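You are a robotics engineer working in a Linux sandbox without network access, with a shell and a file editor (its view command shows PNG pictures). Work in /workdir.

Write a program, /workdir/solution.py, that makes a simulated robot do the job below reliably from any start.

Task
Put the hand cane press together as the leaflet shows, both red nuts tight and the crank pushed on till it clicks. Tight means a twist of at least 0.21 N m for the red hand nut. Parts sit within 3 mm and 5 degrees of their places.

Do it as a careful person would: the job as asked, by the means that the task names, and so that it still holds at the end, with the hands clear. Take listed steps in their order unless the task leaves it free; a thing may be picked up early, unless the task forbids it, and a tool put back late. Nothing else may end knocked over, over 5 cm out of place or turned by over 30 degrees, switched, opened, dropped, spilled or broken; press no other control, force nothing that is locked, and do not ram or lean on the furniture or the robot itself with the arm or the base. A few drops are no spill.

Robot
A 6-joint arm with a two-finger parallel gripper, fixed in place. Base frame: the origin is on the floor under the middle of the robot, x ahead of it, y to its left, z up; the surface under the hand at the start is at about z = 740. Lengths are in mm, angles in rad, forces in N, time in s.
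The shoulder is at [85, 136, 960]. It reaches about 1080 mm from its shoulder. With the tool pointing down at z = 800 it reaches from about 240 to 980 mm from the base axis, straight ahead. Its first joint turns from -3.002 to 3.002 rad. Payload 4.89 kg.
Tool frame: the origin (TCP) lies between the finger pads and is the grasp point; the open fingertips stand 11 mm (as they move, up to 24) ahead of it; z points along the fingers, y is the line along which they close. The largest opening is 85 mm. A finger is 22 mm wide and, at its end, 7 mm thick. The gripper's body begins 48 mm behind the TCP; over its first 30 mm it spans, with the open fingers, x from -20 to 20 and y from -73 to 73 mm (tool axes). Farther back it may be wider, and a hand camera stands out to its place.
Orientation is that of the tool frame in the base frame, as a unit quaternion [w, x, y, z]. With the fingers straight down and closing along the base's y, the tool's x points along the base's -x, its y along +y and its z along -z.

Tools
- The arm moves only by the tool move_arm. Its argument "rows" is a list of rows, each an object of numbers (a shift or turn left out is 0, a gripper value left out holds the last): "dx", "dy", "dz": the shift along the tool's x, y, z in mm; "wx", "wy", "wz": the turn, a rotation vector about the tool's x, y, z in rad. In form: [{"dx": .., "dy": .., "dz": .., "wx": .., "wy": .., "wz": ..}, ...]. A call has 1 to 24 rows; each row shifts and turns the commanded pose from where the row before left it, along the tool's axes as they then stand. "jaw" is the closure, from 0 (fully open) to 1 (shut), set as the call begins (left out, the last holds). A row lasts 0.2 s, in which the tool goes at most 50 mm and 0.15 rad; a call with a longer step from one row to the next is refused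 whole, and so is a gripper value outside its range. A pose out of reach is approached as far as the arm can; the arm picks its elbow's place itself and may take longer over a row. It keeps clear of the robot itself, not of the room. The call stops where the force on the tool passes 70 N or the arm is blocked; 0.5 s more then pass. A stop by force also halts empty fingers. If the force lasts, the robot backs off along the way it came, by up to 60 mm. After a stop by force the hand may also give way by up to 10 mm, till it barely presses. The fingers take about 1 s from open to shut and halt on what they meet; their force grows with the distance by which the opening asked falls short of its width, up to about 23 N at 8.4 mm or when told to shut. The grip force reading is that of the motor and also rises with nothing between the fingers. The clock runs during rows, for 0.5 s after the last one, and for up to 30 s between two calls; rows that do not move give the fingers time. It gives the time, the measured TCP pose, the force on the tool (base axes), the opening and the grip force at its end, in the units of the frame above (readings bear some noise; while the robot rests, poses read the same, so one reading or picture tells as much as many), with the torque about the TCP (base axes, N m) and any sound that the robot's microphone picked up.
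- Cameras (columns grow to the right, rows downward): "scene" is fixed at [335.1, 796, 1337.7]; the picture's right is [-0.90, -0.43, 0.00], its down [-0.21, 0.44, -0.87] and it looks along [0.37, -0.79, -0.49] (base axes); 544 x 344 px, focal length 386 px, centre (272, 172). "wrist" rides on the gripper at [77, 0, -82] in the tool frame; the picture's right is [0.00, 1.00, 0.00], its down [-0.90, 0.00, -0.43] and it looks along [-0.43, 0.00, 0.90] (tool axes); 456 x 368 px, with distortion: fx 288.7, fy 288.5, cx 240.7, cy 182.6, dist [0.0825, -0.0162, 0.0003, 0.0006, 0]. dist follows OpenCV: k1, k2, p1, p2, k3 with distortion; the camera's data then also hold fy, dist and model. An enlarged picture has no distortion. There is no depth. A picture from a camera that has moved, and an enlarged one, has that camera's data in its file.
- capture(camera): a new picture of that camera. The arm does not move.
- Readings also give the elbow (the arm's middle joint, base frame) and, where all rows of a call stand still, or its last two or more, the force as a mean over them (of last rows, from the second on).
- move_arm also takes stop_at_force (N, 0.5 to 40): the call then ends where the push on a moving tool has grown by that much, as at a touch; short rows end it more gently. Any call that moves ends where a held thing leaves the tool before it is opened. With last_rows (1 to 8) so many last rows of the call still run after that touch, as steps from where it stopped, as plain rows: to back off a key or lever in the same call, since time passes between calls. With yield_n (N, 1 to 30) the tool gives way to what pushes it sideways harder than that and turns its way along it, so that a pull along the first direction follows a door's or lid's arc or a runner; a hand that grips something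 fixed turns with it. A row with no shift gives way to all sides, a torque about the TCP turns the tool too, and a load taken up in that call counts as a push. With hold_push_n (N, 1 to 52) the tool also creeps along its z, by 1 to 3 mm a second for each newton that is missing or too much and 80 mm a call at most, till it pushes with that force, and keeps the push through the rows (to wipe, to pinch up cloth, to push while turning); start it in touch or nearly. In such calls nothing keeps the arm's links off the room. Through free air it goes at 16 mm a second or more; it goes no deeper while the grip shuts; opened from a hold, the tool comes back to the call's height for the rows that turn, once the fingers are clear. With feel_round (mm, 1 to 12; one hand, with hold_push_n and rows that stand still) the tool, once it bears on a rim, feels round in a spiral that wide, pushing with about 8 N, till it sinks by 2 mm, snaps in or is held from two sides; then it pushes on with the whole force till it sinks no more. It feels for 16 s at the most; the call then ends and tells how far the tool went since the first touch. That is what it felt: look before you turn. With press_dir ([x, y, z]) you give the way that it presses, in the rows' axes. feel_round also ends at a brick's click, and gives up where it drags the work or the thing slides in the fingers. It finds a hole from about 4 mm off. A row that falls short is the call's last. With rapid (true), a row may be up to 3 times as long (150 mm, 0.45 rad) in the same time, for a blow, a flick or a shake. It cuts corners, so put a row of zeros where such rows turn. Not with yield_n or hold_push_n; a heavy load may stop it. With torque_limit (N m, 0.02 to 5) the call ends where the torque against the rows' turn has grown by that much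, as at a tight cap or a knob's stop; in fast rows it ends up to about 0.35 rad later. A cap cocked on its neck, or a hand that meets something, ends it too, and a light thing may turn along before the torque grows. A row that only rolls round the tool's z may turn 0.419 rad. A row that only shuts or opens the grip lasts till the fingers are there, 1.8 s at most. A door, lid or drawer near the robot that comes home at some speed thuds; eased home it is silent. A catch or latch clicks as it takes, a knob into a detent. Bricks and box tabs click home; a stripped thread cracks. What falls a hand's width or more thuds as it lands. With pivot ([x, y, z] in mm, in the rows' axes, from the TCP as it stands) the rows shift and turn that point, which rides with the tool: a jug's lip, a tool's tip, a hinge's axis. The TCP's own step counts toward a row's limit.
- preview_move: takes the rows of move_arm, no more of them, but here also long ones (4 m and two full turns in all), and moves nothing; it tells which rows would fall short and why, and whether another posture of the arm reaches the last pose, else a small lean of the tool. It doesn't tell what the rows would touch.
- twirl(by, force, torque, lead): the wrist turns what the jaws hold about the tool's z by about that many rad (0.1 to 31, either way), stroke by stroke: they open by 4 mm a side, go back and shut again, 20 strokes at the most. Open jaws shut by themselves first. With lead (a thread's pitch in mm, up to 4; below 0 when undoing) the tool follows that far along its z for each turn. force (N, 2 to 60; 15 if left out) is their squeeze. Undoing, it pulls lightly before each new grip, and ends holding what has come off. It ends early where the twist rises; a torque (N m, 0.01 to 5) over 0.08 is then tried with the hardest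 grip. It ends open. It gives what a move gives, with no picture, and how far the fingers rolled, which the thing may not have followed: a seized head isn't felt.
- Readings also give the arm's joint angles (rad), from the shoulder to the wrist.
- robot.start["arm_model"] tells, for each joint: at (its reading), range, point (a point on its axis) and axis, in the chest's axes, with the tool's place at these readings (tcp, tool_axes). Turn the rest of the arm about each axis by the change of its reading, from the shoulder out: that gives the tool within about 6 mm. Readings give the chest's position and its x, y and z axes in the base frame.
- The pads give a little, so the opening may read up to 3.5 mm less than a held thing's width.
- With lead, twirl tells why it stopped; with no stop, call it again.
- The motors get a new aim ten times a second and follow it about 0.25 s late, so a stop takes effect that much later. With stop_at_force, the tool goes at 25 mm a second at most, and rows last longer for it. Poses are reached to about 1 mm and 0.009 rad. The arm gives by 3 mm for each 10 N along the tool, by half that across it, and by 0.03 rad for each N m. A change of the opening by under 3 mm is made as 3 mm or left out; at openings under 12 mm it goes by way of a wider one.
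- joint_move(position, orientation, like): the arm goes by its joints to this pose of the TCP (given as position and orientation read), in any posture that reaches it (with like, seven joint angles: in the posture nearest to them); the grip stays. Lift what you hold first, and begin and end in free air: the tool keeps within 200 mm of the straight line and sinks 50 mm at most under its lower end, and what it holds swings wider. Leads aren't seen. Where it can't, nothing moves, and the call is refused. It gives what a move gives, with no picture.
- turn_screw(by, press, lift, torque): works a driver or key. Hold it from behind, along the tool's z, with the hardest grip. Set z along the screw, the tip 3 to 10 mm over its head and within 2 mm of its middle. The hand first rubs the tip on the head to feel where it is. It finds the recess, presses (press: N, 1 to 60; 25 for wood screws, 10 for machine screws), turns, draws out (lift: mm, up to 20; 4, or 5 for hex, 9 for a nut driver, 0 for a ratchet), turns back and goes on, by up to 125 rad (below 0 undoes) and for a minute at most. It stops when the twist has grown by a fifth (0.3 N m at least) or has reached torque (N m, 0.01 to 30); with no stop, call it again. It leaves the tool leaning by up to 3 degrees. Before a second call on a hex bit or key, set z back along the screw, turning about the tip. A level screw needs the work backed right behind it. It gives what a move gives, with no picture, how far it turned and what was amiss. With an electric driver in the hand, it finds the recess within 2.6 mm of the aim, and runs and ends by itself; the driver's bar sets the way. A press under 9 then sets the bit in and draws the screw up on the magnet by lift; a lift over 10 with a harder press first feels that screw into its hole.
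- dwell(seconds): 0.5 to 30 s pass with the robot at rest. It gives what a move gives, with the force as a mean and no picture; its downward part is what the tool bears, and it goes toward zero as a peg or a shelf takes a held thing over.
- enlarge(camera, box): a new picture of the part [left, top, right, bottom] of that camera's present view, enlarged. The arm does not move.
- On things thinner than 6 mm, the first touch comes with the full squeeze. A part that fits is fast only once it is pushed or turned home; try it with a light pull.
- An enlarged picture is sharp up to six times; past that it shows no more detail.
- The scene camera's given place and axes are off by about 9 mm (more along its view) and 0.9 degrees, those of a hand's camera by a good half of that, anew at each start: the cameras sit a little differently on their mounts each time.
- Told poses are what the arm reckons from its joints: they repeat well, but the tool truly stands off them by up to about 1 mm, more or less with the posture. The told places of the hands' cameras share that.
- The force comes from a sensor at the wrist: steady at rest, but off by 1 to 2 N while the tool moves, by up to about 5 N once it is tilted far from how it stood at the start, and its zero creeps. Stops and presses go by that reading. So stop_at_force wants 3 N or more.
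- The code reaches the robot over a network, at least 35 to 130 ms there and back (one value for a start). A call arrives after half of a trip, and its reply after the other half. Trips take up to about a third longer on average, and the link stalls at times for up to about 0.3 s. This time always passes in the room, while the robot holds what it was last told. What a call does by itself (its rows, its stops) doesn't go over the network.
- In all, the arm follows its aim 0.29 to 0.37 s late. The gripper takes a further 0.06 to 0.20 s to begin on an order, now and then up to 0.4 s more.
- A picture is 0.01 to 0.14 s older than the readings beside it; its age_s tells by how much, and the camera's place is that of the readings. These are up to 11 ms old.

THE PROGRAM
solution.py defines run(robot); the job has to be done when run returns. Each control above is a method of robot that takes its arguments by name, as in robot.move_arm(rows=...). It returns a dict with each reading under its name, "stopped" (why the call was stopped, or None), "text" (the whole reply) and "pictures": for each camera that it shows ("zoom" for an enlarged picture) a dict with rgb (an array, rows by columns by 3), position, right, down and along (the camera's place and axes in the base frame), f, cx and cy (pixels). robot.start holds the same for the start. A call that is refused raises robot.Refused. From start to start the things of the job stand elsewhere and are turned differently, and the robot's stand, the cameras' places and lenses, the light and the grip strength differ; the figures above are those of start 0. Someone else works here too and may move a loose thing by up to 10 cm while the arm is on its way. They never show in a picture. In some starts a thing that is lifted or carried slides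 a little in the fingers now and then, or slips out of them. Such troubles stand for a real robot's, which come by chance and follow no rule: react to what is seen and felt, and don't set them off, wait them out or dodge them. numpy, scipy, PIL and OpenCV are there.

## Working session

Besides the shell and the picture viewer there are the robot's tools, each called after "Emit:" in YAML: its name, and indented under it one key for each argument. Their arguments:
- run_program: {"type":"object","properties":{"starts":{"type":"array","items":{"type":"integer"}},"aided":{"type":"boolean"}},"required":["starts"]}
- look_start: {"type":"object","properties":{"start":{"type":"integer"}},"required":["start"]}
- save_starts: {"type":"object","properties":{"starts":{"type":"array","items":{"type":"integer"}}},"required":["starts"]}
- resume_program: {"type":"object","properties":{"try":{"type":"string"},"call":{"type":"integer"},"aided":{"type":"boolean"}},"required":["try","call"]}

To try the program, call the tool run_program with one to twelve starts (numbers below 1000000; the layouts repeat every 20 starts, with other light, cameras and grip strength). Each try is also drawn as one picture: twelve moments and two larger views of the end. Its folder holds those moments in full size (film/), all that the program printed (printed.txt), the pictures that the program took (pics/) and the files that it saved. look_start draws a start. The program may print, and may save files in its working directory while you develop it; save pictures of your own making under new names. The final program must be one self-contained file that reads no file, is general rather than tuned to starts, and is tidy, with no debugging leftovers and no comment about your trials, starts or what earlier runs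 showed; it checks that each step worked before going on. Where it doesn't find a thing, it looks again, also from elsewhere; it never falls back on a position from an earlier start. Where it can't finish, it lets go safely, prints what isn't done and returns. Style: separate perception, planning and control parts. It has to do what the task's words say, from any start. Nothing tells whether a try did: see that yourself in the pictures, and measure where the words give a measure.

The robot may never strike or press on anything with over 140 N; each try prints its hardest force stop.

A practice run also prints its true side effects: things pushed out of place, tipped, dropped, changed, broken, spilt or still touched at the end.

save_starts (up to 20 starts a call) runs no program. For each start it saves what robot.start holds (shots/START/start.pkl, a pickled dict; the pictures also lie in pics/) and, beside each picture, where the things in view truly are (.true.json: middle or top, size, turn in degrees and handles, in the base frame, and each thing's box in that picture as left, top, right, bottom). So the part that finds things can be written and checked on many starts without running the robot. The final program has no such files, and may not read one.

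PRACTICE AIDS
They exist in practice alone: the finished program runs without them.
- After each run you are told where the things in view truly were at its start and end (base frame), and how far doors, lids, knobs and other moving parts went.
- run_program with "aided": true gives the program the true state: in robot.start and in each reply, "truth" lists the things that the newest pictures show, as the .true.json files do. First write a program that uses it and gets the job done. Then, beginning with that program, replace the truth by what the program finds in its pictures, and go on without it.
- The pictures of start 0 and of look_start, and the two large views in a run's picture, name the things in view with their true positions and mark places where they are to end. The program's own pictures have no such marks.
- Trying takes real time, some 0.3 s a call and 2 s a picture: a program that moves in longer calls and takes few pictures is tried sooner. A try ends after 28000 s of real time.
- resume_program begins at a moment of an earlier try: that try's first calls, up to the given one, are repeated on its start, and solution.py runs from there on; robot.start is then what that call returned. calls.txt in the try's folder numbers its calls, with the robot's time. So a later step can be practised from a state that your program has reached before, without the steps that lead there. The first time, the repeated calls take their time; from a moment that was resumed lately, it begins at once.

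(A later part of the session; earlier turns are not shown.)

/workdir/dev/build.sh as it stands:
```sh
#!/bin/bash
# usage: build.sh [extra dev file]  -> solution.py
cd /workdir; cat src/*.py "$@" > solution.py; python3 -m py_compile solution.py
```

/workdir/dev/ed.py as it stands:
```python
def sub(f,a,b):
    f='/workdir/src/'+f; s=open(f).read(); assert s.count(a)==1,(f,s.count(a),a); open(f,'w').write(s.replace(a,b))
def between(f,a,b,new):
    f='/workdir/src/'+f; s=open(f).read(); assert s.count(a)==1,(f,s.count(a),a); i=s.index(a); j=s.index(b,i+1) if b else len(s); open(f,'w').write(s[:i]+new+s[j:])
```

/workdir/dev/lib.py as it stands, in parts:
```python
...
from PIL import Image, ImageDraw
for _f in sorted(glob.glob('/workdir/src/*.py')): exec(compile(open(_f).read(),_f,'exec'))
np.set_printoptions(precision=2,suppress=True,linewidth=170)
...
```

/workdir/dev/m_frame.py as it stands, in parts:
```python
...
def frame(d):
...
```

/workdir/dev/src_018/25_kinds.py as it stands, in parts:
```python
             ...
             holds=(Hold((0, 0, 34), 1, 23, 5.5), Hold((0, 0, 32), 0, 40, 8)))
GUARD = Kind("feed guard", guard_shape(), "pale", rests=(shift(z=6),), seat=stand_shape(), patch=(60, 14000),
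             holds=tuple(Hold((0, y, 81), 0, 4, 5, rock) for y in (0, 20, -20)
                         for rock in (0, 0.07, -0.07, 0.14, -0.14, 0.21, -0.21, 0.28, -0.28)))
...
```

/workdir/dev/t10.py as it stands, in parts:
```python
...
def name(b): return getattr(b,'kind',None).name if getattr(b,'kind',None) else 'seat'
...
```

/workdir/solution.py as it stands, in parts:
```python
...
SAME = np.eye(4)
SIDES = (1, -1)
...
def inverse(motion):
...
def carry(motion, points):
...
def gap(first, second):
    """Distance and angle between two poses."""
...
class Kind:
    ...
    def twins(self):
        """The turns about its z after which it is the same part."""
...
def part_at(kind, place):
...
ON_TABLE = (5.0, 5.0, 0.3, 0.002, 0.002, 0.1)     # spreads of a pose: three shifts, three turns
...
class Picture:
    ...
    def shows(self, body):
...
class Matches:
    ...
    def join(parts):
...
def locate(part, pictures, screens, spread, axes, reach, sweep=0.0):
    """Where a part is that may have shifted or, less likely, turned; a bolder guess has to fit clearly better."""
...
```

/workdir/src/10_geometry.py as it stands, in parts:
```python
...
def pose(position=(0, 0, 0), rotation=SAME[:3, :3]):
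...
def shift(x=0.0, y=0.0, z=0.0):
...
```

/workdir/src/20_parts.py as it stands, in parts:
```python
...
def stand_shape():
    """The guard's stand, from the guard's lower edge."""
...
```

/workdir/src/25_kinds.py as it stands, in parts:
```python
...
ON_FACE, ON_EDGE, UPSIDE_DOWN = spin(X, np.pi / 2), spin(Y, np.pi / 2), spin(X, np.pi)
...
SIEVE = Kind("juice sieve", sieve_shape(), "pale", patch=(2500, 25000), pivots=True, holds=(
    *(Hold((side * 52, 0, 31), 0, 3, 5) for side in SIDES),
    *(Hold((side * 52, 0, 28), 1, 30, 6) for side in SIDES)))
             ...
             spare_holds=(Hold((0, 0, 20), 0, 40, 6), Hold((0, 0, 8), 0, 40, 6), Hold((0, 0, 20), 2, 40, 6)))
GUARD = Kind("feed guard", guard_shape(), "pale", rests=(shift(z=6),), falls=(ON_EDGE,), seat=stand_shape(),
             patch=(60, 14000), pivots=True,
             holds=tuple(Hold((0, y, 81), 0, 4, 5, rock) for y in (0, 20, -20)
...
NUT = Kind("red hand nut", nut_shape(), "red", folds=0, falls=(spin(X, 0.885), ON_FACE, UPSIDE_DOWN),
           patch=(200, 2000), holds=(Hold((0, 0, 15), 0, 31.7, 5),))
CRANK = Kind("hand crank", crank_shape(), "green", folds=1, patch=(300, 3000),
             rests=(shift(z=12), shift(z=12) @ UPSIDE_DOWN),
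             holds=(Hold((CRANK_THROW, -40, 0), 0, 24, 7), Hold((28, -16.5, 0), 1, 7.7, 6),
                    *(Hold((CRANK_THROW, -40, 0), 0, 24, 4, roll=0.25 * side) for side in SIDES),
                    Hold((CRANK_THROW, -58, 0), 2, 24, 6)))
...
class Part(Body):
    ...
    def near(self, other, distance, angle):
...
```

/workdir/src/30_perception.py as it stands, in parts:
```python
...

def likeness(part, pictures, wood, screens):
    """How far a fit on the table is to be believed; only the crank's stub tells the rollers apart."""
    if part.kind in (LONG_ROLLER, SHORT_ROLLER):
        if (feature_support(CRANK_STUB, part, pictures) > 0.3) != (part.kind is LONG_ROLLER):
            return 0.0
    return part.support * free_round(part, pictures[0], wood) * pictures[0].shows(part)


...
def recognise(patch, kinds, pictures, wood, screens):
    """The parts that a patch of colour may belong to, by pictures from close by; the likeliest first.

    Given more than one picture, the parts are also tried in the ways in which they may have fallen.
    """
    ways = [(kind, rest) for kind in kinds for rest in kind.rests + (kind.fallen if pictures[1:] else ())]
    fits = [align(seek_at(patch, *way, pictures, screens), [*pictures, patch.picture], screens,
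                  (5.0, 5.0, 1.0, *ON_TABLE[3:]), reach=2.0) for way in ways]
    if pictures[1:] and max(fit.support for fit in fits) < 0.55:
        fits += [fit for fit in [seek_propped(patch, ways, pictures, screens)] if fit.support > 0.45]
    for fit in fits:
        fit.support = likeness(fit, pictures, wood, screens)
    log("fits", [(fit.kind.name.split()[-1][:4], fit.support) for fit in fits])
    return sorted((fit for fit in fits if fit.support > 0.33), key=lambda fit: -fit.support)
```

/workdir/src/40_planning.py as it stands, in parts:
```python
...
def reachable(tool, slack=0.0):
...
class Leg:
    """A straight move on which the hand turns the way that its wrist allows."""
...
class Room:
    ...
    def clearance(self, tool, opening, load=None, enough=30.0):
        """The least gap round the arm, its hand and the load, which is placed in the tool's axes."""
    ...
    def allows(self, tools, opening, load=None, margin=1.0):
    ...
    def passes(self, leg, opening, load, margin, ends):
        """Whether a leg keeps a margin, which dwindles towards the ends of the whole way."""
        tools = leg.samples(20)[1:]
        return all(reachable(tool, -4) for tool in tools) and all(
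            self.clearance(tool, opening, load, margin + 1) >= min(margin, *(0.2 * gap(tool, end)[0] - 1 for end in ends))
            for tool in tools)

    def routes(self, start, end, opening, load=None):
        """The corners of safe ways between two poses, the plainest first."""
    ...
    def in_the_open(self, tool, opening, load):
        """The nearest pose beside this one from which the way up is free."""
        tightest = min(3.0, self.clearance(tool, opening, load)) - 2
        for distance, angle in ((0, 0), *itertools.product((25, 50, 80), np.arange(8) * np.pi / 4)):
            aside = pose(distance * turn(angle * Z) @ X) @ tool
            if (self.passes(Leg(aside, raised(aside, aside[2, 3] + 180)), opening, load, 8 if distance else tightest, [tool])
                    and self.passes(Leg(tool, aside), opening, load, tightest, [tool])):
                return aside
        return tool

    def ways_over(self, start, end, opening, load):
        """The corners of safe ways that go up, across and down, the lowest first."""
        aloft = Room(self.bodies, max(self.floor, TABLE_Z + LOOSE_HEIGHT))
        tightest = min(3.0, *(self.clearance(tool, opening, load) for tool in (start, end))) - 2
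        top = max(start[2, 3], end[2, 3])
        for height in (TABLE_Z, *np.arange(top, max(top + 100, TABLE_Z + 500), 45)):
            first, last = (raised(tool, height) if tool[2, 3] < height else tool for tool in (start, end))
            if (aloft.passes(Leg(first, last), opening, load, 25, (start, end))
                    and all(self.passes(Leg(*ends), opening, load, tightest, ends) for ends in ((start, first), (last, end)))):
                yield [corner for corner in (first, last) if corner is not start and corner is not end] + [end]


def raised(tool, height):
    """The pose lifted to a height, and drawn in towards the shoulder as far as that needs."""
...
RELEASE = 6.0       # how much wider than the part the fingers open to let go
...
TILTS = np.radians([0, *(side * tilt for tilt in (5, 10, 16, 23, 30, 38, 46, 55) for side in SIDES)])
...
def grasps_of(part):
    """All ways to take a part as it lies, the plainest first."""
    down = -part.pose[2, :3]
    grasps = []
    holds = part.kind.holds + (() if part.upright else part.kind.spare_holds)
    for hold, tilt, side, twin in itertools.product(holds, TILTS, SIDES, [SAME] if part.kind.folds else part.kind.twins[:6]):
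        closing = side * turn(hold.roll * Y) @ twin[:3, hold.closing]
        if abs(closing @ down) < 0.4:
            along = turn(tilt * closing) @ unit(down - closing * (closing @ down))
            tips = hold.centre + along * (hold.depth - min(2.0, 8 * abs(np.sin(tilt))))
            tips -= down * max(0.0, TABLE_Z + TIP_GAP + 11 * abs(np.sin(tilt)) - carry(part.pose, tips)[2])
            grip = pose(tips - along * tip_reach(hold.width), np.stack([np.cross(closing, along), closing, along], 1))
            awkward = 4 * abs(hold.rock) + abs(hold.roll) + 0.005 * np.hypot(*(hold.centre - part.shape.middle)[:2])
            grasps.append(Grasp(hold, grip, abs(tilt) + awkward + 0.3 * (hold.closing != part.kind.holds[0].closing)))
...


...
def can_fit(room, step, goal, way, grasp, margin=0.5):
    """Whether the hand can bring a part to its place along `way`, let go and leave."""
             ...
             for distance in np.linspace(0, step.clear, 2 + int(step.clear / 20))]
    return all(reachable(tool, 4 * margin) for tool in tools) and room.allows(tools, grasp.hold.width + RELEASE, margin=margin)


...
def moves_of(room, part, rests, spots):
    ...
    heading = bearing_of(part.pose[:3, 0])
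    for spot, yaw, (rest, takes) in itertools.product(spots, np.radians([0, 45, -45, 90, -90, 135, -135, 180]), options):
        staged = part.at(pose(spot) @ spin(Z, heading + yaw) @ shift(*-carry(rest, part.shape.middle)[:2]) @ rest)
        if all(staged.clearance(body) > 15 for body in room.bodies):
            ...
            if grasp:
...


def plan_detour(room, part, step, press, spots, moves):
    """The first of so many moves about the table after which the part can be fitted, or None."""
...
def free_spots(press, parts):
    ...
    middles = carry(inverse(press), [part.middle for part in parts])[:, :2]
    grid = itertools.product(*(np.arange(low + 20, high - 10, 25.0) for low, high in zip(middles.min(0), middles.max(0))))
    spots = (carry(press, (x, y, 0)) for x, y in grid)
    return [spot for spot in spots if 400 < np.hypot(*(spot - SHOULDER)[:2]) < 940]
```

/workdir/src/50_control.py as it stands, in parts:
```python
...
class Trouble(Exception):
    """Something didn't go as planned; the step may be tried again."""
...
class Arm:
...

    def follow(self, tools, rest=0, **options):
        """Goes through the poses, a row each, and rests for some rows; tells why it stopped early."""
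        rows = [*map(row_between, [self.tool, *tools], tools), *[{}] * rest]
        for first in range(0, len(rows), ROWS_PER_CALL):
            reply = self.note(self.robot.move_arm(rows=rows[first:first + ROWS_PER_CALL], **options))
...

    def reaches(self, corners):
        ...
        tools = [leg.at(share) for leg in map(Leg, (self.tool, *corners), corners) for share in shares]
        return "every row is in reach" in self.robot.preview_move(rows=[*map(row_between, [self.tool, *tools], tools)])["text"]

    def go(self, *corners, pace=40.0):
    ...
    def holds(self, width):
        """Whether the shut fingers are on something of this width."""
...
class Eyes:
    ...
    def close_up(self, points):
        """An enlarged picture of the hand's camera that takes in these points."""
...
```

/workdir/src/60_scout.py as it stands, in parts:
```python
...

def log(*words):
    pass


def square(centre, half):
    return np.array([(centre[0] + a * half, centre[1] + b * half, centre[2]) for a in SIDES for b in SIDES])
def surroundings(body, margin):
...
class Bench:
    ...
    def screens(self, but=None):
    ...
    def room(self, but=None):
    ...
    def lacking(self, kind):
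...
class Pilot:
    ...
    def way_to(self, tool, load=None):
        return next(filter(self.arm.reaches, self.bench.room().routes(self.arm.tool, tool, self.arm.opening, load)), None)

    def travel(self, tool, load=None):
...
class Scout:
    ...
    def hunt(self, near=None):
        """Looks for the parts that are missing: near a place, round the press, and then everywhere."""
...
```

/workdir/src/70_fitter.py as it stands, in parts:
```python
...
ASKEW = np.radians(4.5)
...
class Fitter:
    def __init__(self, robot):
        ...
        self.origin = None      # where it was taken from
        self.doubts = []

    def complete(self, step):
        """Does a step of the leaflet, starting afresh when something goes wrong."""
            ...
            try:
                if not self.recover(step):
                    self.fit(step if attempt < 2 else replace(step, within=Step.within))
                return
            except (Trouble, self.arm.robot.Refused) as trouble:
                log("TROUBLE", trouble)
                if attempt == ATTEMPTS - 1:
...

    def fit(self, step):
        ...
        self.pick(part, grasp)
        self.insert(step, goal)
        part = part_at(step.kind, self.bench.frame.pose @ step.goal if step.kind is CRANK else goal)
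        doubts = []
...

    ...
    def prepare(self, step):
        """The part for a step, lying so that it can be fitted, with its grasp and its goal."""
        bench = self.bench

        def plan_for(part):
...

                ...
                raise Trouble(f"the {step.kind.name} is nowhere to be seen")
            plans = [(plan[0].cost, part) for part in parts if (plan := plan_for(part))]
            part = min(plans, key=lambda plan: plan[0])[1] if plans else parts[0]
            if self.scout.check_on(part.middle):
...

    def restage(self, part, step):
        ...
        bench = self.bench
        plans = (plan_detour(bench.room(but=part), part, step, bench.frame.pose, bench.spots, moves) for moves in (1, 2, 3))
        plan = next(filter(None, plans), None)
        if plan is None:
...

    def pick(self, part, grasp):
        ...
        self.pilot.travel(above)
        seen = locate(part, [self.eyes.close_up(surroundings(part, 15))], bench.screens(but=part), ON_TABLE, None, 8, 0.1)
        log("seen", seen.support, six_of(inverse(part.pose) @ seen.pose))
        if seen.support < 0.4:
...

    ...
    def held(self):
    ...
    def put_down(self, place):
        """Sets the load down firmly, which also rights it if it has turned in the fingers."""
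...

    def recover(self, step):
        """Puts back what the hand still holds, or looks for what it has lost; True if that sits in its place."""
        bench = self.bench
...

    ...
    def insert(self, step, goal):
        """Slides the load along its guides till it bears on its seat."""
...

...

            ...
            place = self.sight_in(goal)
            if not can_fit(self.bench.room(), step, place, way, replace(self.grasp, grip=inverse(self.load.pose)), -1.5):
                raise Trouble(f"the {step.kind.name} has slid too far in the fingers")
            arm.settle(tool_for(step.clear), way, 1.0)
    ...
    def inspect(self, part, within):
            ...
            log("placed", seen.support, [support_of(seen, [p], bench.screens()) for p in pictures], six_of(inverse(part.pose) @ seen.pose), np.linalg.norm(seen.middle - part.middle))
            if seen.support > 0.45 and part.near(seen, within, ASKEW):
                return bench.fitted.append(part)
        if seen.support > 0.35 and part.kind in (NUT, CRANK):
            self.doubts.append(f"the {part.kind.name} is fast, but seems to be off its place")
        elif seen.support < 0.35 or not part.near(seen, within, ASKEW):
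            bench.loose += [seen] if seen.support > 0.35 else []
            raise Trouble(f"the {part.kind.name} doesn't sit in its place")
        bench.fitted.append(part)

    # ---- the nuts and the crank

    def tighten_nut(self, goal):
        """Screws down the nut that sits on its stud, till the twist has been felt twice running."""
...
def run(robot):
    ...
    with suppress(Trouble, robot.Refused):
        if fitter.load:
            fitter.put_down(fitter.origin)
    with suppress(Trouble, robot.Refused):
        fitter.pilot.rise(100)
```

```bash
cd /workdir && sed -n 1,200p runs/029_start102/log.txt | grep -n -A45 "== juice sieve" | head -120; echo ------; grep -A25 "== juice sieve" runs/021_start134/log.txt | head -70
```

```text
49:143 == juice sieve
50-146 grasp Hold(centre=(52, 0, 31), closing=0, width=3, depth=5, rock=0.0, roll=0.0) 0.35 25.00
51-150 seen 0.72 [1.0 1.4 -1.0 | 0.1 -0.0 -0.1]
52-154 gripped 4.10 [0.1 0.1 0.1 | 0.0 0.5 -0.0] [0.1 -0.2 0.0] 37.80
53-155 lifted [0.1 0.0 -0.7] (-0.02 -0.01 -0.01)
54-156 load 0.74 [-0.1 -0.1 0.1 | -0.3 -0.1 -0.0]
55-160 load 0.77 [-0.1 -0.1 -0.0 | -0.7 -0.1 -0.1]
56-160 press 0.62 [0.1 0.3 0.1 | 0.0 -0.0 0.0]
57-162 DROP juice sieve 20.73
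58-164 TROUBLE dropped on purpose
59-165 LOST juice sieve [892.7 -6.4 870.5]
60-169 hunt (juice sieve)
61-172 fits ((siev 0.20))
62-172 lead pale 6453 [575.8 9.8 770.0] None None
63-176 hunt (juice sieve)
64-179 fits ((siev 0.19))
65-179 lead pale 7333 [576.1 -14.8 770.0] None None
66-183 hunt (juice sieve)
67-186 fits ((siev 0.18))
68-186 lead pale 6211 [576.5 8.5 770.0] None None
69-189 hunt (juice sieve)
70-192 hunt (juice sieve)
71-195 hunt (juice sieve)
72-198 hunt (juice sieve)
73-201 hunt (juice sieve)
74-204 hunt (juice sieve)
75-207 hunt (juice sieve)
76-210 hunt (juice sieve)
77-213 hunt (juice sieve)
78-216 hunt (juice sieve)
79-219 hunt (juice sieve)
80-222 hunt (juice sieve)
81-225 hunt (juice sieve)
82-228 hunt (juice sieve)
83-232 hunt (juice sieve)
84-235 hunt (juice sieve)
85-238 hunt (juice sieve)
86-241 hunt (juice sieve)
87-244 hunt (juice sieve)
88-247 hunt (juice sieve)
89-250 hunt (juice sieve)
90-253 hunt (juice sieve)
91-263 in press (0.49 0.56 0.45 0.46 0.38 0.33)
92-263 seen in press 0.56 [-3.2 2.3 3.6 | 1.2 -0.1 -0.2]
93:263 == juice sieve
94-266 grasp Hold(centre=(-52, 0, 31), closing=0, width=3, depth=5, rock=0.0, roll=0.0) 0.26 25.00
95-269 seen 0.69 [-0.0 1.7 -0.1 | 0.0 0.0 -0.1]
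96-273 gripped 4.10 [0.2 -0.4 0.5 | 0.2 0.3 -0.0] [0.6 -0.3 0.0] 36.80
97-274 lifted [0.5 -0.3 -1.0] (0.05 0.11 -0.01)
98-275 load 0.74 [0.1 -0.7 0.3 | 1.0 0.1 0.3]
99-278 load 0.82 [-1.0 -0.5 2.7 | -0.1 -0.0 -0.3]
100-278 press 0.73 [-0.2 0.2 0.2 | 0.0 0.0 -0.0]
101-281 press 0.80 [-0.3 0.0 0.2 | -0.0 0.0 -0.1]
102-284 settled [0.1 -0.5 27.0 | 0.0 -0.1 -0.3] [1.1 -0.2 -0.8]
103-285 in [0.3 -0.5 9.6 | 0.0 -0.1 -0.3] [0.7 -0.2 0.5] (0.04 0.07 0.01)
104-287 TROUBLE the juice sieve doesn't go in
105-292 down [0.3 -1.0 7.5 | 0.2 -0.3 0.5]
106:294 == juice sieve
107-298 grasp Hold(centre=(-52, 0, 31), closing=0, width=3, depth=5, rock=0.0, roll=0.0) 0.26 25.00
108-301 seen 0.57 [-4.3 -1.0 -0.1 | 0.0 -0.0 0.1]
109-305 gripped 4.10 [-0.4 0.0 -0.2 | 0.3 0.2 -0.3] [0.1 0.2 -0.2] 37.50
110-306 lifted [0.9 -0.2 -0.5] (0.03 0.16 -0.04)
111-307 load 0.75 [1.3 -0.1 -6.6 | -0.4 -0.1 -0.6]
112-310 load 0.77 [1.1 -0.1 -6.6 | -0.4 -0.1 -0.7]
113-310 press 0.63 [-0.3 0.3 -0.1 | 0.0 0.0 -0.0]
114-312 press 0.77 [-0.1 0.1 0.1 | -0.0 0.0 -0.0]
115-316 settled [-0.4 -0.1 27.4 | 0.0 0.4 -0.2] [0.3 -0.8 -1.2]
116-317 in [0.1 -0.3 9.1 | -0.4 -0.3 -0.1] [0.5 0.6 0.7] (-0.05 0.09 0.00)
117-319 TROUBLE the juice sieve doesn't go in
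118-325 down [0.2 2.4 6.8 | -0.0 -0.3 1.0]
119:327 == juice sieve
120-331 grasp Hold(centre=(-52, 0, 31), closing=0, width=3, depth=5, rock=0.0, roll=0.0) 0.26 25.00
121-334 seen 0.49 [-3.1 -1.8 -0.0 | 0.0 0.1 4.1]
122-338 gripped 4.10 [0.0 1.3 -0.0 | -0.4 0.1 0.1] [4.3 0.1 0.3] 37.40
123-339 lifted [0.4 0.8 -0.7] (-0.13 0.10 -0.04)
124-340 load 0.50 [5.3 -0.1 -5.6 | -1.9 -0.1 0.1]
125-343 load 0.83 [6.1 1.1 -4.6 | -1.1 -0.1 -0.1]
126-343 press 0.62 [0.0 0.2 0.1 | 0.0 0.0 -0.0]
127-346 press 0.79 [-0.1 -0.0 -0.1 | -0.0 0.0 0.0]
128-350 settled [0.4 -0.6 27.1 | 0.0 -0.2 0.2] [0.5 0.0 -1.3]
129-351 in [0.5 -0.4 25.0 | 0.0 -0.2 0.2] [0.0 0.3 -0.1] (-0.08 0.05 -0.04)
130-352 TROUBLE the juice sieve doesn't go in
131-357 down [1.7 7.1 20.7 | 0.5 -1.2 0.3]
132:359 == juice sieve
133-363 grasp Hold(centre=(-52, 0, 31), closing=0, width=3, depth=5, rock=0.0, roll=0.0) 0.26 25.00
134-366 seen 0.38 [3.0 -4.7 0.1 | -0.0 -0.0 -2.7]
135-366 TROUBLE the juice sieve isn't where it was
136:366 == juice sieve
137-369 hunt (juice sieve)
138-373 hunt (juice sieve)
139-377 hunt (juice sieve)
140-380 hunt (juice sieve)
141-383 hunt (juice sieve)
142-386 hunt (juice sieve)
143-389 hunt (juice sieve)
144-392 hunt (juice sieve)
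145-395 hunt (juice sieve)
146-398 hunt (juice sieve)
147-401 hunt (juice sieve)
148-404 hunt (juice sieve)
149-407 hunt (juice sieve)
150-410 hunt (juice sieve)
151-413 hunt (juice sieve)
152-416 hunt (juice sieve)
153-419 hunt (juice sieve)
154-423 hunt (juice sieve)
155-426 hunt (juice sieve)
156-429 hunt (juice sieve)
157-432 hunt (juice sieve)
158-435 hunt (juice sieve)
159-438 hunt (juice sieve)
160-441 hunt (juice sieve)
161-444 hunt (juice sieve)
162-444 TROUBLE the juice sieve is nowhere to be seen
------
101 == juice sieve
103 grasp Hold(centre=(-52, 0, 28), closing=1, width=30, depth=6, rock=0.0, roll=0.0) 1.22 52.00
105 seen 0.87 [-0.8 0.1 0.0 | -0.0 -0.1 0.0]
109 gripped 29.90 [0.0 -0.4 -0.2 | 0.2 0.3 -0.0] [0.7 0.6 1.2] 43.90
110 lifted [0.7 0.7 -0.4] (-0.07 0.16 -0.06)
111 load 0.68 [0.2 -0.2 -0.2 | 0.1 0.2 0.0]
114 load 0.75 [0.2 -0.2 -0.1 | 0.1 0.2 0.0]
114 press 0.78 [0.6 -0.2 -0.2 | -0.0 0.0 -0.0]
117 load 0.74 [0.3 -0.2 -0.3 | 0.1 0.2 0.0]
117 press 0.65 [0.3 -0.3 0.9 | -0.0 -0.0 -0.0]
121 settled [-0.2 -0.5 26.5 | 0.3 0.3 -0.1] [0.9 1.3 0.8]
122 in [0.3 -0.8 8.9 | -0.0 0.1 -0.1] [1.0 1.4 2.1] (-0.15 0.23 -0.05)
124 TROUBLE the juice sieve doesn't go in
129 down [0.4 -0.1 0.3 | -0.2 -0.1 -0.4]
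131 == juice sieve
134 grasp Hold(centre=(-52, 0, 28), closing=1, width=30, depth=6, rock=0.0, roll=0.0) 1.22 52.00
136 seen 0.87 [-0.3 0.3 -0.1 | -0.0 -0.0 0.0]
140 gripped 29.90 [-0.1 -0.3 0.7 | 0.0 -0.1 0.4] [0.9 0.6 0.8] 43.50
141 lifted [1.0 0.7 0.0] (-0.04 0.22 -0.05)
142 load 0.66 [0.3 -0.1 -0.4 | 0.2 0.2 0.1]
145 load 0.76 [0.4 -0.3 -0.3 | 0.0 0.1 0.1]
145 press 0.78 [0.4 0.0 -0.4 | -0.0 0.0 -0.0]
147 load 0.75 [0.4 -0.2 -0.5 | 0.1 0.1 0.1]
147 press 0.65 [0.4 -0.0 0.9 | -0.0 -0.0 0.0]
151 settled [0.3 -0.6 26.8 | 0.1 0.1 0.1] [0.8 0.7 0.7]
152 in [0.2 -0.7 -1.2 | -0.1 -0.3 -0.2] [1.5 0.4 1.2] (-0.07 0.30 0.00)
158 placed 0.38 (0.35 0.39) [0.9 -1.4 1.2 | -0.5 -0.8 -1.2] 1.87
160 placed 0.33 (0.34 0.32 0.32) [1.9 -1.4 1.3 | -0.2 -1.6 -1.1] 2.32
163 placed 0.37 (0.41 0.35 0.34 0.34) [2.1 -1.2 2.6 | -0.3 -2.6 -0.8] 3.05
163 TROUBLE the juice sieve doesn't sit in its place
163 == juice sieve
165 grasp Hold(centre=(-52, 0, 31), closing=0, width=3, depth=5, rock=0.0, roll=0.0) 0.26 25.00
167 seen 0.66 [3.2 -1.1 -0.3 | -0.0 -0.1 -1.4]
171 gripped 4.00 [0.3 -0.6 -0.2 | -0.3 -0.3 -0.0] [0.2 0.3 1.4] 40.20
172 lifted [0.4 0.5 -0.7] (-0.07 0.10 0.00)
173 load 0.75 [-0.2 -0.4 0.1 | -0.3 0.0 0.3]
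175 load 0.84 [-0.4 -0.5 0.4 | -0.4 0.1 -0.0]
175 press 0.68 [-0.4 -0.1 0.0 | 0.0 0.0 -0.0]
179 press 0.79 [-0.2 -0.2 0.0 | -0.0 0.0 -0.0]
183 settled [0.1 0.7 26.9 | 0.4 0.2 0.0] [0.0 0.4 -0.1]
184 in [0.8 0.2 -0.1 | -0.2 -0.1 0.0] [0.4 0.5 0.9] (-0.07 0.05 0.02)
191 placed 0.75 (0.76 0.73) [0.1 0.2 0.0 | -0.0 0.0 0.1] 0.26
191 cpu 7
191 SAVED 2
191 == long-shaft roller
193 grasp Hold(centre=(0, 6, 0), closing=0, width=47.8, depth=11, rock=0.0, roll=0.0) 0.06 69.80
195 seen 0.72 [-0.4 -0.2 -0.0 | 0.0 -0.0 0.1]
199 gripped 47.50 [-0.0 -0.1 0.0 | 0.1 -0.1 -0.1] [0.7 0.6 1.1] 42.70
200 lifted [0.0 0.7 -5.9] (-0.13 0.00 0.01)
201 load 0.77 [0.1 -0.1 -0.3 | -0.0 -0.0 -0.1]
204 load 0.71 [0.1 -0.1 -0.4 | -0.1 -0.0 -0.1]
204 press 0.69 [0.1 0.1 -0.2 | 0.0 -0.0 0.0]
206 press 0.58 [-0.2 -0.0 -0.5 | -0.0 -0.0 -0.0]
208 settled [-0.0 -0.1 17.2 | -0.2 -0.2 0.0] [0.2 0.1 -4.5]
209 in [-0.1 0.3 0.1 | -0.1 -0.2 -0.1] [0.1 0.6 -3.9] (-0.02 -0.01 -0.02)
215 placed 0.72 (0.70 0.72) [0.5 0.3 -0.6 | 0.2 -0.0 0.0] 0.89
```

```bash
cd /workdir && for d in runs/019_* runs/020_* runs/021_*; do echo $d; awk '/== juice pan/{f=1} /== long-shaft/{f=0} f' $d/log.txt | grep -E " (in|placed|TROUBLE) " | cut -c1-150; done
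```

```text
runs/019_start104
122 in [0.4 0.1 0.6 | -0.1 0.2 0.0] [-0.9 0.2 0.6] (-0.02 -0.17 0.04)
129 placed 0.75 (0.80 0.69) [0.2 -0.6 -0.1 | -0.0 0.0 -0.1] 0.62
153 in [0.5 0.2 0.3 | -0.0 0.1 0.1] [-0.5 0.2 1.1] (0.00 -0.09 0.01)
160 placed 0.76 (0.79 0.71) [0.9 -0.4 0.1 | -0.1 -0.2 -0.4] 0.90
runs/019_start105
95 in [-0.0 -0.4 1.5 | 0.0 0.3 0.1] [-0.2 -0.5 0.5] (0.10 -0.11 0.01)
102 placed 0.76 (0.59 0.89) [-1.2 -0.3 -0.4 | 0.0 0.0 -0.0] 1.29
124 in [0.7 -0.4 0.5 | 0.1 -0.0 -0.0] [-0.8 0.0 1.3] (0.01 -0.13 0.01)
130 placed 0.72 (0.83 0.61) [0.8 -0.2 -0.3 | -0.0 -0.4 -0.1] 0.76
runs/019_start106
93 in [-0.1 -0.5 -1.8 | 0.0 0.1 0.1] [0.4 -0.6 0.5] (-0.03 0.06 -0.01)
100 placed 0.74 (0.64 0.82) [-0.6 -1.0 -0.4 | -0.3 -0.1 0.2] 1.16
118 in [0.2 -0.3 -1.4 | 0.0 -0.0 0.1] [0.5 -0.5 0.4] (0.14 0.03 0.00)
125 placed 0.85 (0.86 0.83) [0.0 -0.8 -0.6 | -0.2 -0.0 0.5] 0.96
runs/019_start109
93 in [0.1 -0.2 -0.5 | -0.0 0.0 -0.2] [-1.8 -0.4 1.0] (0.12 -0.31 0.01)
100 placed 0.79 (0.69 0.86) [0.5 -1.0 -0.3 | 0.1 0.0 -0.3] 1.23
121 in [0.4 -0.6 -0.1 | -0.1 -0.0 -0.1] [-0.1 -0.1 -0.1] (0.02 -0.05 0.03)
128 placed 0.78 (0.81 0.74) [0.2 -1.1 -0.3 | -0.1 0.1 -0.4] 1.17
runs/019_start110
100 in [0.0 0.1 0.1 | -0.1 -0.2 -0.1] [-1.0 -0.1 0.6] (0.00 -0.14 -0.01)
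107 placed 0.75 (0.76 0.74) [-0.7 -0.1 -0.2 | -0.1 0.3 -0.1] 0.65
128 in [0.4 0.2 9.4 | 0.1 -0.1 -0.0] [-1.4 -0.7 0.4] (0.05 -0.23 0.01)
130 TROUBLE the juice sieve doesn't go in
156 in [0.5 -0.2 9.9 | -0.1 0.1 0.0] [-0.9 0.1 -0.2] (-0.06 -0.21 0.00)
158 TROUBLE the juice sieve doesn't go in
188 in [-0.5 -0.3 0.0 | -0.2 0.1 0.2] [-0.3 -0.4 0.2] (0.12 -0.14 -0.01)
195 placed 0.76 (0.75 0.76) [-0.6 -0.8 -0.1 | 0.0 0.4 0.1] 0.93
runs/019_start111
runs/020_start112
98 in [0.3 -0.4 0.4 | -0.1 0.1 0.0] [-0.1 -0.3 0.9] (0.01 0.02 -0.01)
105 placed 0.83 (0.92 0.74) [1.2 -1.1 -0.2 | 0.1 -0.0 0.0] 1.65
129 in [-0.6 -0.3 -0.1 | 0.0 0.1 0.0] [-0.8 -0.8 1.2] (0.05 -0.13 0.02)
136 placed 0.69 (0.65 0.72) [-0.8 -0.5 -0.0 | -0.0 -0.5 -0.1] 1.09
runs/020_start113
101 in [0.2 -0.5 0.7 | 0.2 0.1 -0.1] [0.2 -0.4 0.9] (-0.03 0.04 0.03)
108 placed 0.70 (0.55 0.82) [0.5 0.5 -0.3 | 0.2 0.0 -0.5] 0.75
132 in [-0.3 0.8 -0.7 | 0.1 0.2 0.0] [-0.2 -0.2 0.8] (0.02 -0.01 0.00)
139 placed 0.78 (0.80 0.74) [-0.9 0.6 -0.1 | -0.1 -0.1 -0.3] 1.13
runs/020_start116
92 in [-0.0 0.5 -0.7 | -0.0 0.3 -0.3] [1.9 0.5 -0.4] (-0.08 0.17 0.01)
99 placed 0.85 (0.78 0.88) [0.2 0.4 0.2 | 0.1 -0.4 -0.3] 0.44
111 STOP stopped in row 6: the held thing left the tool; the commanded pose is now the measured one
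111 TROUBLE a move was stopped in row 6: the held thing left the tool; the commanded pose is now the measured one
140 in [-0.7 -0.4 0.8 | -0.1 0.2 0.1] [1.8 -0.1 -0.8] (0.00 0.18 0.00)
147 placed 0.69 (0.61 0.76) [-0.4 -0.1 -0.2 | 0.1 0.0 0.2] 0.41
runs/020_start117
115 in [-0.2 -0.4 -0.5 | -0.0 0.3 0.3] [0.3 0.6 0.1] (-0.09 0.06 0.01)
122 placed 0.69 (0.70 0.66) [0.0 -0.4 0.0 | -0.3 0.4 0.1] 0.34
146 in [-0.3 -0.0 1.0 | 0.2 0.1 -0.1] [0.1 0.1 0.8] (-0.03 0.02 -0.01)
153 placed 0.57 (0.49 0.63) [-0.6 -0.1 -0.3 | 0.2 -0.1 -0.3] 0.68
runs/020_start126
99 in [0.2 -0.2 0.1 | -0.1 0.3 0.2] [-0.6 -0.2 0.1] (0.00 -0.08 -0.01)
106 placed 0.88 (0.93 0.83) [0.5 -0.3 0.2 | 0.2 -0.0 0.4] 0.66
128 in [0.1 -0.2 -0.7 | 0.2 -0.1 0.2] [-0.1 0.5 0.1] (-0.09 -0.09 0.02)
135 placed 0.71 (0.72 0.70) [-0.6 0.2 -0.5 | -0.1 -0.5 -0.1] 0.94
runs/020_start131
117 in [0.1 -0.4 -0.5 | -0.1 0.1 0.1] [-0.2 -0.2 0.8] (0.05 -0.13 0.01)
123 placed 0.83 (0.91 0.71) [0.4 -0.9 0.3 | -0.5 0.4 0.3] 0.96
145 in [-0.6 0.2 -0.4 | -0.1 -0.0 -0.0] [0.0 0.3 0.6] (-0.03 -0.04 0.03)
152 placed 0.84 (0.84 0.82) [-0.4 0.1 -0.2 | -0.4 -0.3 0.2] 0.59
runs/021_start118
93 in [0.2 0.3 0.7 | 0.1 0.1 -0.1] [0.5 0.6 0.5] (-0.08 0.12 0.01)
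99 placed 0.85 (0.92 0.74) [0.5 0.1 1.1 | -0.3 -0.2 -0.2] 1.19
122 in [-0.2 0.3 0.0 | 0.3 0.1 -0.0] [0.7 1.0 0.1] (-0.12 0.02 0.01)
129 placed 0.86 (0.86 0.84) [0.2 0.8 -0.0 | 0.0 0.1 -0.0] 0.84
runs/021_start119
92 in [0.1 0.1 0.3 | -0.1 -0.0 0.0] [0.2 -0.2 -0.5] (0.07 0.04 -0.01)
99 placed 0.79 (0.71 0.84) [0.2 0.2 -0.7 | 0.2 -0.1 -0.1] 0.70
121 in [0.5 0.3 -0.3 | 0.1 -0.1 0.0] [-0.1 0.2 -0.7] (-0.03 -0.06 -0.02)
128 placed 0.82 (0.82 0.79) [0.4 -0.1 -0.6 | -0.1 -0.0 -0.2] 0.76
runs/021_start121
90 in [0.0 0.4 0.7 | 0.1 0.1 -0.2] [-0.4 0.3 0.3] (-0.08 -0.05 0.00)
97 placed 0.75 (0.61 0.85) [0.2 -0.7 -0.3 | 0.1 -0.0 -0.2] 0.82
119 in [0.3 -0.1 -0.4 | 0.0 -0.0 -0.1] [0.7 0.0 -0.5] (-0.02 0.07 0.01)
126 placed 0.73 (0.71 0.74) [0.2 0.4 -0.5 | 0.0 -0.4 -0.4] 0.68
runs/021_start122
90 in [-0.4 -0.4 0.3 | -0.0 -0.1 0.0] [-0.3 0.8 0.4] (-0.11 -0.08 0.02)
97 placed 0.70 (0.57 0.80) [-0.1 -0.6 -0.2 | -0.2 0.0 -0.4] 0.57
118 in [-0.2 0.5 -0.0 | 0.2 -0.0 0.4] [0.5 0.4 1.1] (-0.06 0.04 0.00)
125 placed 0.74 (0.72 0.74) [-0.8 -0.2 -0.2 | -0.2 -0.0 0.3] 0.79
runs/021_start123
89 in [0.5 0.1 0.5 | -0.0 0.0 0.1] [-0.1 0.7 0.4] (-0.20 -0.01 0.00)
96 placed 0.73 (0.75 0.70) [0.8 -0.8 -0.1 | 0.1 0.0 0.1] 1.15
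118 in [-0.0 0.4 0.1 | 0.1 -0.0 0.2] [-0.8 0.8 -0.1] (-0.21 -0.13 0.01)
125 placed 0.71 (0.71 0.70) [-0.6 -0.4 -0.0 | 0.1 -0.2 0.0] 0.75
runs/021_start127
99 in [0.1 0.4 0.3 | -0.1 0.1 -0.4] [-0.3 0.0 1.0] (0.04 -0.07 0.02)
106 placed 0.78 (0.83 0.72) [-0.2 -0.5 -0.3 | -0.1 0.1 -0.5] 0.55
125 in [0.4 -0.0 0.1 | 0.1 0.2 -0.1] [0.2 0.0 1.3] (0.02 0.01 0.02)
132 placed 0.69 (0.75 0.62) [0.3 0.2 -0.6 | 0.1 -0.4 -0.2] 0.71
runs/021_start128
91 in [0.2 -0.0 -0.1 | -0.1 -0.1 -0.2] [0.4 -0.2 0.5] (-0.02 0.12 0.00)
98 placed 0.79 (0.82 0.76) [-0.3 -1.0 -0.0 | 0.1 -0.0 0.1] 1.04
110 STOP stopped in row 7: the held thing left the tool; the commanded pose is now the measured one
110 TROUBLE a move was stopped in row 7: the held thing left the tool; the commanded pose is now the measured one
135 in [-0.9 0.2 0.3 | -0.0 0.3 -0.3] [0.3 -0.2 0.8] (0.04 0.08 0.01)
142 placed 0.80 (0.83 0.75) [-0.8 0.3 -0.2 | -0.3 -0.2 -0.3] 0.99
runs/021_start134
94 in [0.7 -0.1 0.8 | 0.0 -0.4 0.0] [0.2 0.4 1.0] (-0.11 -0.06 0.01)
101 placed 0.83 (0.89 0.76) [0.4 -0.6 0.6 | -0.2 0.2 -0.1] 0.93
122 in [0.3 -0.8 8.9 | -0.0 0.1 -0.1] [1.0 1.4 2.1] (-0.15 0.23 -0.05)
124 TROUBLE the juice sieve doesn't go in
152 in [0.2 -0.7 -1.2 | -0.1 -0.3 -0.2] [1.5 0.4 1.2] (-0.07 0.30 0.00)
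158 placed 0.38 (0.35 0.39) [0.9 -1.4 1.2 | -0.5 -0.8 -1.2] 1.87
160 placed 0.33 (0.34 0.32 0.32) [1.9 -1.4 1.3 | -0.2 -1.6 -1.1] 2.32
163 placed 0.37 (0.41 0.35 0.34 0.34) [2.1 -1.2 2.6 | -0.3 -2.6 -0.8] 3.05
163 TROUBLE the juice sieve doesn't sit in its place
184 in [0.8 0.2 -0.1 | -0.2 -0.1 0.0] [0.4 0.5 0.9] (-0.07 0.05 0.02)
191 placed 0.75 (0.76 0.73) [0.1 0.2 0.0 | -0.0 0.0 0.1] 0.26
runs/021_start135
110 in [-0.1 -0.1 2.2 | -0.1 0.0 0.2] [-1.0 1.3 -0.3] (-0.22 -0.04 0.04)
117 placed 0.81 (0.77 0.82) [-0.1 0.1 0.3 | 0.3 -0.1 0.2] 0.35
139 in [0.9 -0.7 -0.2 | -0.2 -0.2 0.1] [-0.3 0.6 0.7] (-0.05 -0.08 0.02)
146 placed 0.67 (0.75 0.57) [0.6 -1.2 -0.2 | -0.1 -0.5 0.3] 1.25
runs/021_start140
93 in [-0.1 0.2 -0.5 | 0.0 0.4 0.1] [0.2 -0.3 1.2] (0.06 0.07 0.03)
100 placed 0.71 (0.64 0.75) [0.2 -0.4 -0.4 | 0.0 0.0 0.0] 0.63
122 in [0.0 -0.1 -0.4 | -0.1 -0.1 -0.0] [0.0 0.1 0.6] (-0.06 -0.01 0.01)
129 placed 0.82 (0.81 0.82) [-0.1 -0.2 -0.7 | -0.1 -0.0 -0.2] 0.72
runs/021_start146
92 in [-0.4 0.6 0.7 | -0.2 -0.0 -0.1] [-0.1 0.8 0.4] (-0.03 -0.03 0.02)
99 placed 0.85 (0.81 0.86) [0.2 0.6 0.0 | 0.1 0.0 -0.4] 0.64
120 in [-0.2 0.7 -0.4 | 0.0 -0.1 -0.1] [0.2 0.9 0.2] (-0.07 -0.01 0.02)
127 placed 0.80 (0.82 0.77) [-0.5 1.0 -0.1 | 0.2 0.0 -0.1] 1.06
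runs/021_start151
91 in [-0.1 0.2 -0.5 | -0.1 0.3 -0.0] [1.6 -1.0 0.4] (0.17 0.20 0.00)
97 placed 0.80 (0.92 0.55) [0.3 -0.3 0.7 | -0.3 -0.1 -0.1] 0.76
116 in [0.9 -0.8 -0.8 | -0.2 0.0 -0.0] [1.7 -0.7 0.6] (0.17 0.19 0.01)
122 placed 0.78 (0.77 0.77) [1.2 -1.0 -0.4 | -0.4 -0.1 -0.1] 1.50awk: fatal: cannot open file `runs/019_start111/log.txt' for reading: No such file or directory
```

```bash
cd /workdir && cp -r src dev/src_029 && cat > /tmp/e1.py <<'EOF'
exec(open('/workdir/dev/ed.py').read())
sub('25_kinds.py','''rests=(shift(z=6),), falls=(ON_EDGE,), seat=stand_shape(),
             patch=(60, 14000), pivots=True,''','''rests=(shift(z=6),), seat=stand_shape(),
             patch=(60, 14000), pivots=True,''')
sub('70_fitter.py','''        """The part for a step, lying so that it can be fitted, with its grasp and its goal."""
        bench = self.bench
''','''        """The part for a step, lying so that it can be fitted, with its grasp and its goal."""
        bench, place = self.bench, (self.bench.frame.pose @ step.goal)[:3, 3]
''')
sub('70_fitter.py','''            plans = [(plan[0].cost, part) for part in parts if (plan := plan_for(part))]
''','''            in_the_way = [part for part in parts if np.hypot(*(part.middle - place)[:2]) < 30]
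            parts = in_the_way or parts
            plans = [(plan[0].cost, part) for part in parts if (plan := plan_for(part))]
''')
sub('70_fitter.py','''        self.doubts = []

''','''        self.offset = np.zeros(3)   # how far off its place the last part was seen to sit
        self.doubts = []

''')
sub('70_fitter.py','''        self.insert(step, goal)
''','''        self.insert(step, pose(self.offset * (0.5, 0.5, 0)) @ goal if step.kind is SIEVE else goal)
''')
sub('70_fitter.py','''            if seen.support > 0.45 and part.near(seen, within, ASKEW):
                return bench.fitted.append(part)
        if seen.support > 0.35 and part.kind in (NUT, CRANK):
            self.doubts.append(f"the {part.kind.name} is fast, but seems to be off its place")
        elif seen.support < 0.35 or not part.near(seen, within, ASKEW):
            bench.loose += [seen] if seen.support > 0.35 else []
            raise Trouble(f"the {part.kind.name} doesn't sit in its place")
        bench.fitted.append(part)
''','''            if seen.support > 0.45 and part.near(seen, within, ASKEW):
                break
        if seen.support < 0.35:
            raise Trouble(f"the {part.kind.name} isn't seen in its place")
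        if not part.near(seen, within, ASKEW):
            if part.kind not in (NUT, CRANK):
                bench.loose.append(seen)
                raise Trouble(f"the {part.kind.name} doesn't sit in its place")
            self.doubts.append(f"the {part.kind.name} is fast, but seems to be off its place")
        self.offset = seen.middle - part.middle
        bench.fitted.append(part)
''')
EOF
python3 /tmp/e1.py; awk 'length>120 && !/^ *log\(/ {print FILENAME":"FNR": "length}' src/*.py; python3 -m pyflakes --version; python3 -m pycodestyle --version; python3 -m vulture --version
```

```text
src/40_planning.py:103: 122
src/40_planning.py:118: 125
src/40_planning.py:131: 127
src/40_planning.py:209: 125
src/40_planning.py:248: 127
src/40_planning.py:291: 121
src/40_planning.py:333: 122
src/50_control.py:55: 127
src/60_scout.py:90: 122
src/70_fitter.py:91: 124
src/70_fitter.py:111: 122
src/70_fitter.py:221: 121
python3.13: No module named pyflakes
python3.13: No module named pycodestyle
python3.13: No module named vulture
```

```bash
cd /workdir && cat > /tmp/e2.py <<'EOF'
exec(open('/workdir/dev/ed.py').read())
sub('70_fitter.py','''                if not self.recover(step):
                    self.fit(''','''                if not (attempt and self.recover(step)):
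                    self.fit(''')
sub('70_fitter.py','''        bench = self.bench
        if not self.load:
            return False
        self.arm.rest()
        if self.arm.holds(self.grasp.hold.width):
            self.put_down(self.origin)
            return False
        log("LOST", self.load.kind.name, self.arm.tool[:3, 3])
        lost, self.load = self.held(), None
        self.scout.hunt(lost.middle)
        place = part_at(step.kind, bench.frame.pose @ step.goal)
''','''        bench, place = self.bench, part_at(step.kind, self.bench.frame.pose @ step.goal)
        self.put_back()
        if bench.lacking(step.kind):
            log("LOST", step.kind.name, self.arm.tool[:3, 3])
            self.scout.hunt(self.arm.tool[:3, 3])
''')
sub('70_fitter.py','''    def recover(self, step):
''','''    def put_back(self):
        """Empties the hand where its load came from, unless that has slipped out."""
        if self.load:
            self.arm.rest()
            if self.arm.holds(self.grasp.hold.width):
                self.put_down(self.origin)
            self.load = None

    def recover(self, step):
''')
sub('70_fitter.py','''        if fitter.load:
            fitter.put_down(fitter.origin)
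''','''        fitter.put_back()
''')
sub('70_fitter.py','''        if seen.support < 0.35:
            raise Trouble(f"the {part.kind.name} isn't seen in its place")
        if not part.near(seen, within, ASKEW):
''','''        if seen.support < 0.35 and part.kind is not NUT:
            raise Trouble(f"the {part.kind.name} isn't seen in its place")
        if seen.support < 0.35 or not part.near(seen, within, ASKEW):
''')
# long lines
sub('40_planning.py','''        return all(reachable(tool, -4) for tool in tools) and all(
            self.clearance(tool, opening, load, margin + 1) >= min(margin, *(0.2 * gap(tool, end)[0] - 1 for end in ends))
            for tool in tools)
''','''        margins = (min(margin, *(0.2 * gap(tool, end)[0] - 1 for end in ends)) for tool in tools)
        return all(reachable(tool, -4) for tool in tools) and all(
            self.clearance(tool, opening, load, margin + 1) >= wanted for tool, wanted in zip(tools, margins))
''')
sub('40_planning.py','''            if (self.passes(Leg(aside, raised(aside, aside[2, 3] + 180)), opening, load, 8 if distance else tightest, [tool])
''','''            upward = Leg(aside, raised(aside, aside[2, 3] + 180))
            if (self.passes(upward, opening, load, 8 if distance else tightest, [tool])
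''')
sub('40_planning.py','''            if (aloft.passes(Leg(first, last), opening, load, 25, (start, end))
                    and all(self.passes(Leg(*ends), opening, load, tightest, ends) for ends in ((start, first), (last, end)))):
''','''            if aloft.passes(Leg(first, last), opening, load, 25, (start, end)) and all(
                    self.passes(Leg(*ends), opening, load, tightest, ends) for ends in ((start, first), (last, end))):
''')
sub('40_planning.py','''    for hold, tilt, side, twin in itertools.product(holds, TILTS, SIDES, [SAME] if part.kind.folds else part.kind.twins[:6]):
''','''    twins = [SAME] if part.kind.folds else part.kind.twins[:6]
    for hold, tilt, side, twin in itertools.product(holds, TILTS, SIDES, twins):
''')
sub('40_planning.py','''    return all(reachable(tool, 4 * margin) for tool in tools) and room.allows(tools, grasp.hold.width + RELEASE, margin=margin)
''','''    return (all(reachable(tool, 4 * margin) for tool in tools)
            and room.allows(tools, grasp.hold.width + RELEASE, margin=margin))
''')
sub('40_planning.py','''    for spot, yaw, (rest, takes) in itertools.product(spots, np.radians([0, 45, -45, 90, -90, 135, -135, 180]), options):
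''','''    yaws = np.radians([0, 45, -45, 90, -90, 135, -135, 180])
    for spot, yaw, (rest, takes) in itertools.product(spots, yaws, options):
''')
sub('40_planning.py','''    grid = itertools.product(*(np.arange(low + 20, high - 10, 25.0) for low, high in zip(middles.min(0), middles.max(0))))
    spots = (carry(press, (x, y, 0)) for x, y in grid)
''','''    ticks = (np.arange(low + 20, high - 10, 25.0) for low, high in zip(middles.min(0), middles.max(0)))
    spots = (carry(press, (x, y, 0)) for x, y in itertools.product(*ticks))
''')
sub('50_control.py','''        return "every row is in reach" in self.robot.preview_move(rows=[*map(row_between, [self.tool, *tools], tools)])["text"]
''','''        return "every row is in reach" in self.robot.preview_move(rows=self.rows_through(tools))["text"]
''')
sub('50_control.py','''        rows = [*map(row_between, [self.tool, *tools], tools), *[{}] * rest]
''','''        rows = self.rows_through(tools) + [{}] * rest
''')
sub('50_control.py','''    def follow(self, tools''','''    def rows_through(self, tools):
        return list(map(row_between, [self.tool, *tools], tools))

    def follow(self, tools''')
sub('60_scout.py','''        return next(filter(self.arm.reaches, self.bench.room().routes(self.arm.tool, tool, self.arm.opening, load)), None)
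''','''        routes = self.bench.room().routes(self.arm.tool, tool, self.arm.opening, load)
        return next(filter(self.arm.reaches, routes), None)
''')
sub('70_fitter.py','''        plans = (plan_detour(bench.room(but=part), part, step, bench.frame.pose, bench.spots, moves) for moves in (1, 2, 3))
''','''        room = bench.room(but=part)
        plans = (plan_detour(room, part, step, bench.frame.pose, bench.spots, moves) for moves in (1, 2, 3))
''')
sub('70_fitter.py','''        seen = locate(part, [self.eyes.close_up(surroundings(part, 15))], bench.screens(but=part), ON_TABLE, None, 8, 0.1)
''','''        picture = self.eyes.close_up(surroundings(part, 15))
        seen = locate(part, [picture], bench.screens(but=part), ON_TABLE, None, 8, 0.1)
''')
sub('70_fitter.py','''            if not can_fit(self.bench.room(), step, place, way, replace(self.grasp, grip=inverse(self.load.pose)), -1.5):
''','''            grasp = replace(self.grasp, grip=inverse(self.load.pose))
            if not can_fit(self.bench.room(), step, place, way, grasp, -1.5):
''')
EOF
python3 /tmp/e2.py; awk 'length>120 && !/^ *log\(/ {print FILENAME":"FNR": "length}' src/*.py
cat > src/00_header.py <<'EOF'
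"""Puts the hand cane press together as its leaflet shows.

The hand's camera finds the frame and every loose part by fitting models of their edges to its
pictures.  Each part in turn is gripped, measured in the fingers, slid into the frame till it bears
on its seat, and checked by eye.  The nuts are screwed down till their twist is felt, and the crank
is pushed on till it clicks.  A part that was moved, dropped or badly seated is sought and fitted anew.

The file's parts: geometry, the models, perception, planning, control, finding things, the job.
"""

EOF
cat > dev/final.py <<'EOF'
"""Builds /workdir/solution.py without the log calls."""
import ast, glob, re, sys
text=''.join(open(f).read() for f in sorted(glob.glob('/workdir/src/*.py')))
text=text.replace('def log(*words):\n    pass\n\n\n','')
tree=ast.parse(text); drop=set()
for n in ast.walk(tree):
    if isinstance(n,ast.Expr) and isinstance(n.value,ast.Call) and getattr(n.value.func,'id',None)=='log':
        drop|=set(range(n.lineno,n.end_lineno+1))
text=''.join(l for i,l in enumerate(text.splitlines(True),1) if i not in drop)
text=text.replace('''            except (Trouble, self.arm.robot.Refused) as trouble:
                if attempt''','''            except (Trouble, self.arm.robot.Refused):
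                if attempt''')
out=sys.argv[1] if sys.argv[1:] else '/workdir/solution.py'
open(out,'w').write(text); tree=ast.parse(text)
# unused names
words=re.findall(r'[A-Za-z_]\w*',text)
from collections import Counter
c=Counter(words)
for n in ast.walk(tree):
    if isinstance(n,(ast.FunctionDef,ast.ClassDef)) and c[n.name]<2 and not n.name.startswith('__'): print('unused def',n.name)
    if isinstance(n,ast.FunctionDef):
        st={m.id for m in ast.walk(n) if isinstance(m,ast.Name) and isinstance(m.ctx,ast.Store)}|{a.arg for a in n.args.args}
        ld={m.id for m in ast.walk(n) if isinstance(m,ast.Name) and isinstance(m.ctx,ast.Load)}
        for k in st-ld-{'_','self'}: print('unused local',n.name,k)
ld={m.id for m in ast.walk(tree) if isinstance(m,ast.Name) and isinstance(m.ctx,ast.Load)}
for n in tree.body:
    if isinstance(n,ast.Assign):
        for m in ast.walk(n.targets[0]):
            if isinstance(m,ast.Name) and m.id not in ld: print('unused const',m.id)
    if isinstance(n,(ast.Import,ast.ImportFrom)):
        for a in n.names:
            if (a.asname or a.name) not in ld: print('unused import',a.name)
at_l={m.attr for m in ast.walk(tree) if isinstance(m,ast.Attribute) and isinstance(m.ctx,ast.Load)}
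for m in ast.walk(tree):
    if isinstance(m,ast.Attribute) and isinstance(m.ctx,ast.Store) and m.attr not in at_l: print('unused attr',m.attr)
print(len(text.splitlines()),'lines; longest',max(map(len,text.splitlines())))
EOF
python3 dev/final.py /tmp/final.py
```

```text
unused local likeness screens
unused def run
unused attr force
unused attr reply
2004 lines; longest 120
```

```bash
cd /workdir && cat > /tmp/e3.py <<'EOF'
exec(open('/workdir/dev/ed.py').read())
sub('30_perception.py','def likeness(part, pictures, wood, screens):','def likeness(part, pictures, wood):')
sub('30_perception.py','likeness(fit, pictures, wood, screens)','likeness(fit, pictures, wood)')
sub('/workdir/dev/final.py','''out=sys.argv''','''text=text.replace(\'\'\'        self.force = np.array(reply["contact_force"], float)
        self.reply = reply
\'\'\','')
out=sys.argv''')
EOF
python3 /tmp/e3.py; python3 dev/final.py /tmp/final.py; dev/build.sh dev/x_common.py
```

```text
unused def run
unused attr force
unused attr reply
2004 lines; longest 120
Traceback (most recent call last):
  File "/tmp/e3.py", line 4, in <module>
    sub('/workdir/dev/final.py','''out=sys.argv''','''text=text.replace(\'\'\'        self.force = np.array(reply["contact_force"], float)
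    ~~~^^^^^^^^^^^^^^^^^^^^^^^^^^^^^^^^^^^^^^^^^^^^^^^^^^^^^^^^^^^^^^^^^^^^^^^^^^^^^^^^^^^^^^^^^^^^^^^^^^^^^^^^^^^^^^^^^^^^^^^^^^^^^^^^^^^
            self.reply = reply
            ^^^^^^^^^^^^^^^^^^
    \'\'\','')
    ^^^^^^^^^^
    out=sys.argv''')
    ^^^^^^^^^^^^^^^^
  File "<string>", line 2, in sub
FileNotFoundError: [Errno 2] No such file or directory: '/workdir/src//workdir/dev/final.py'
```

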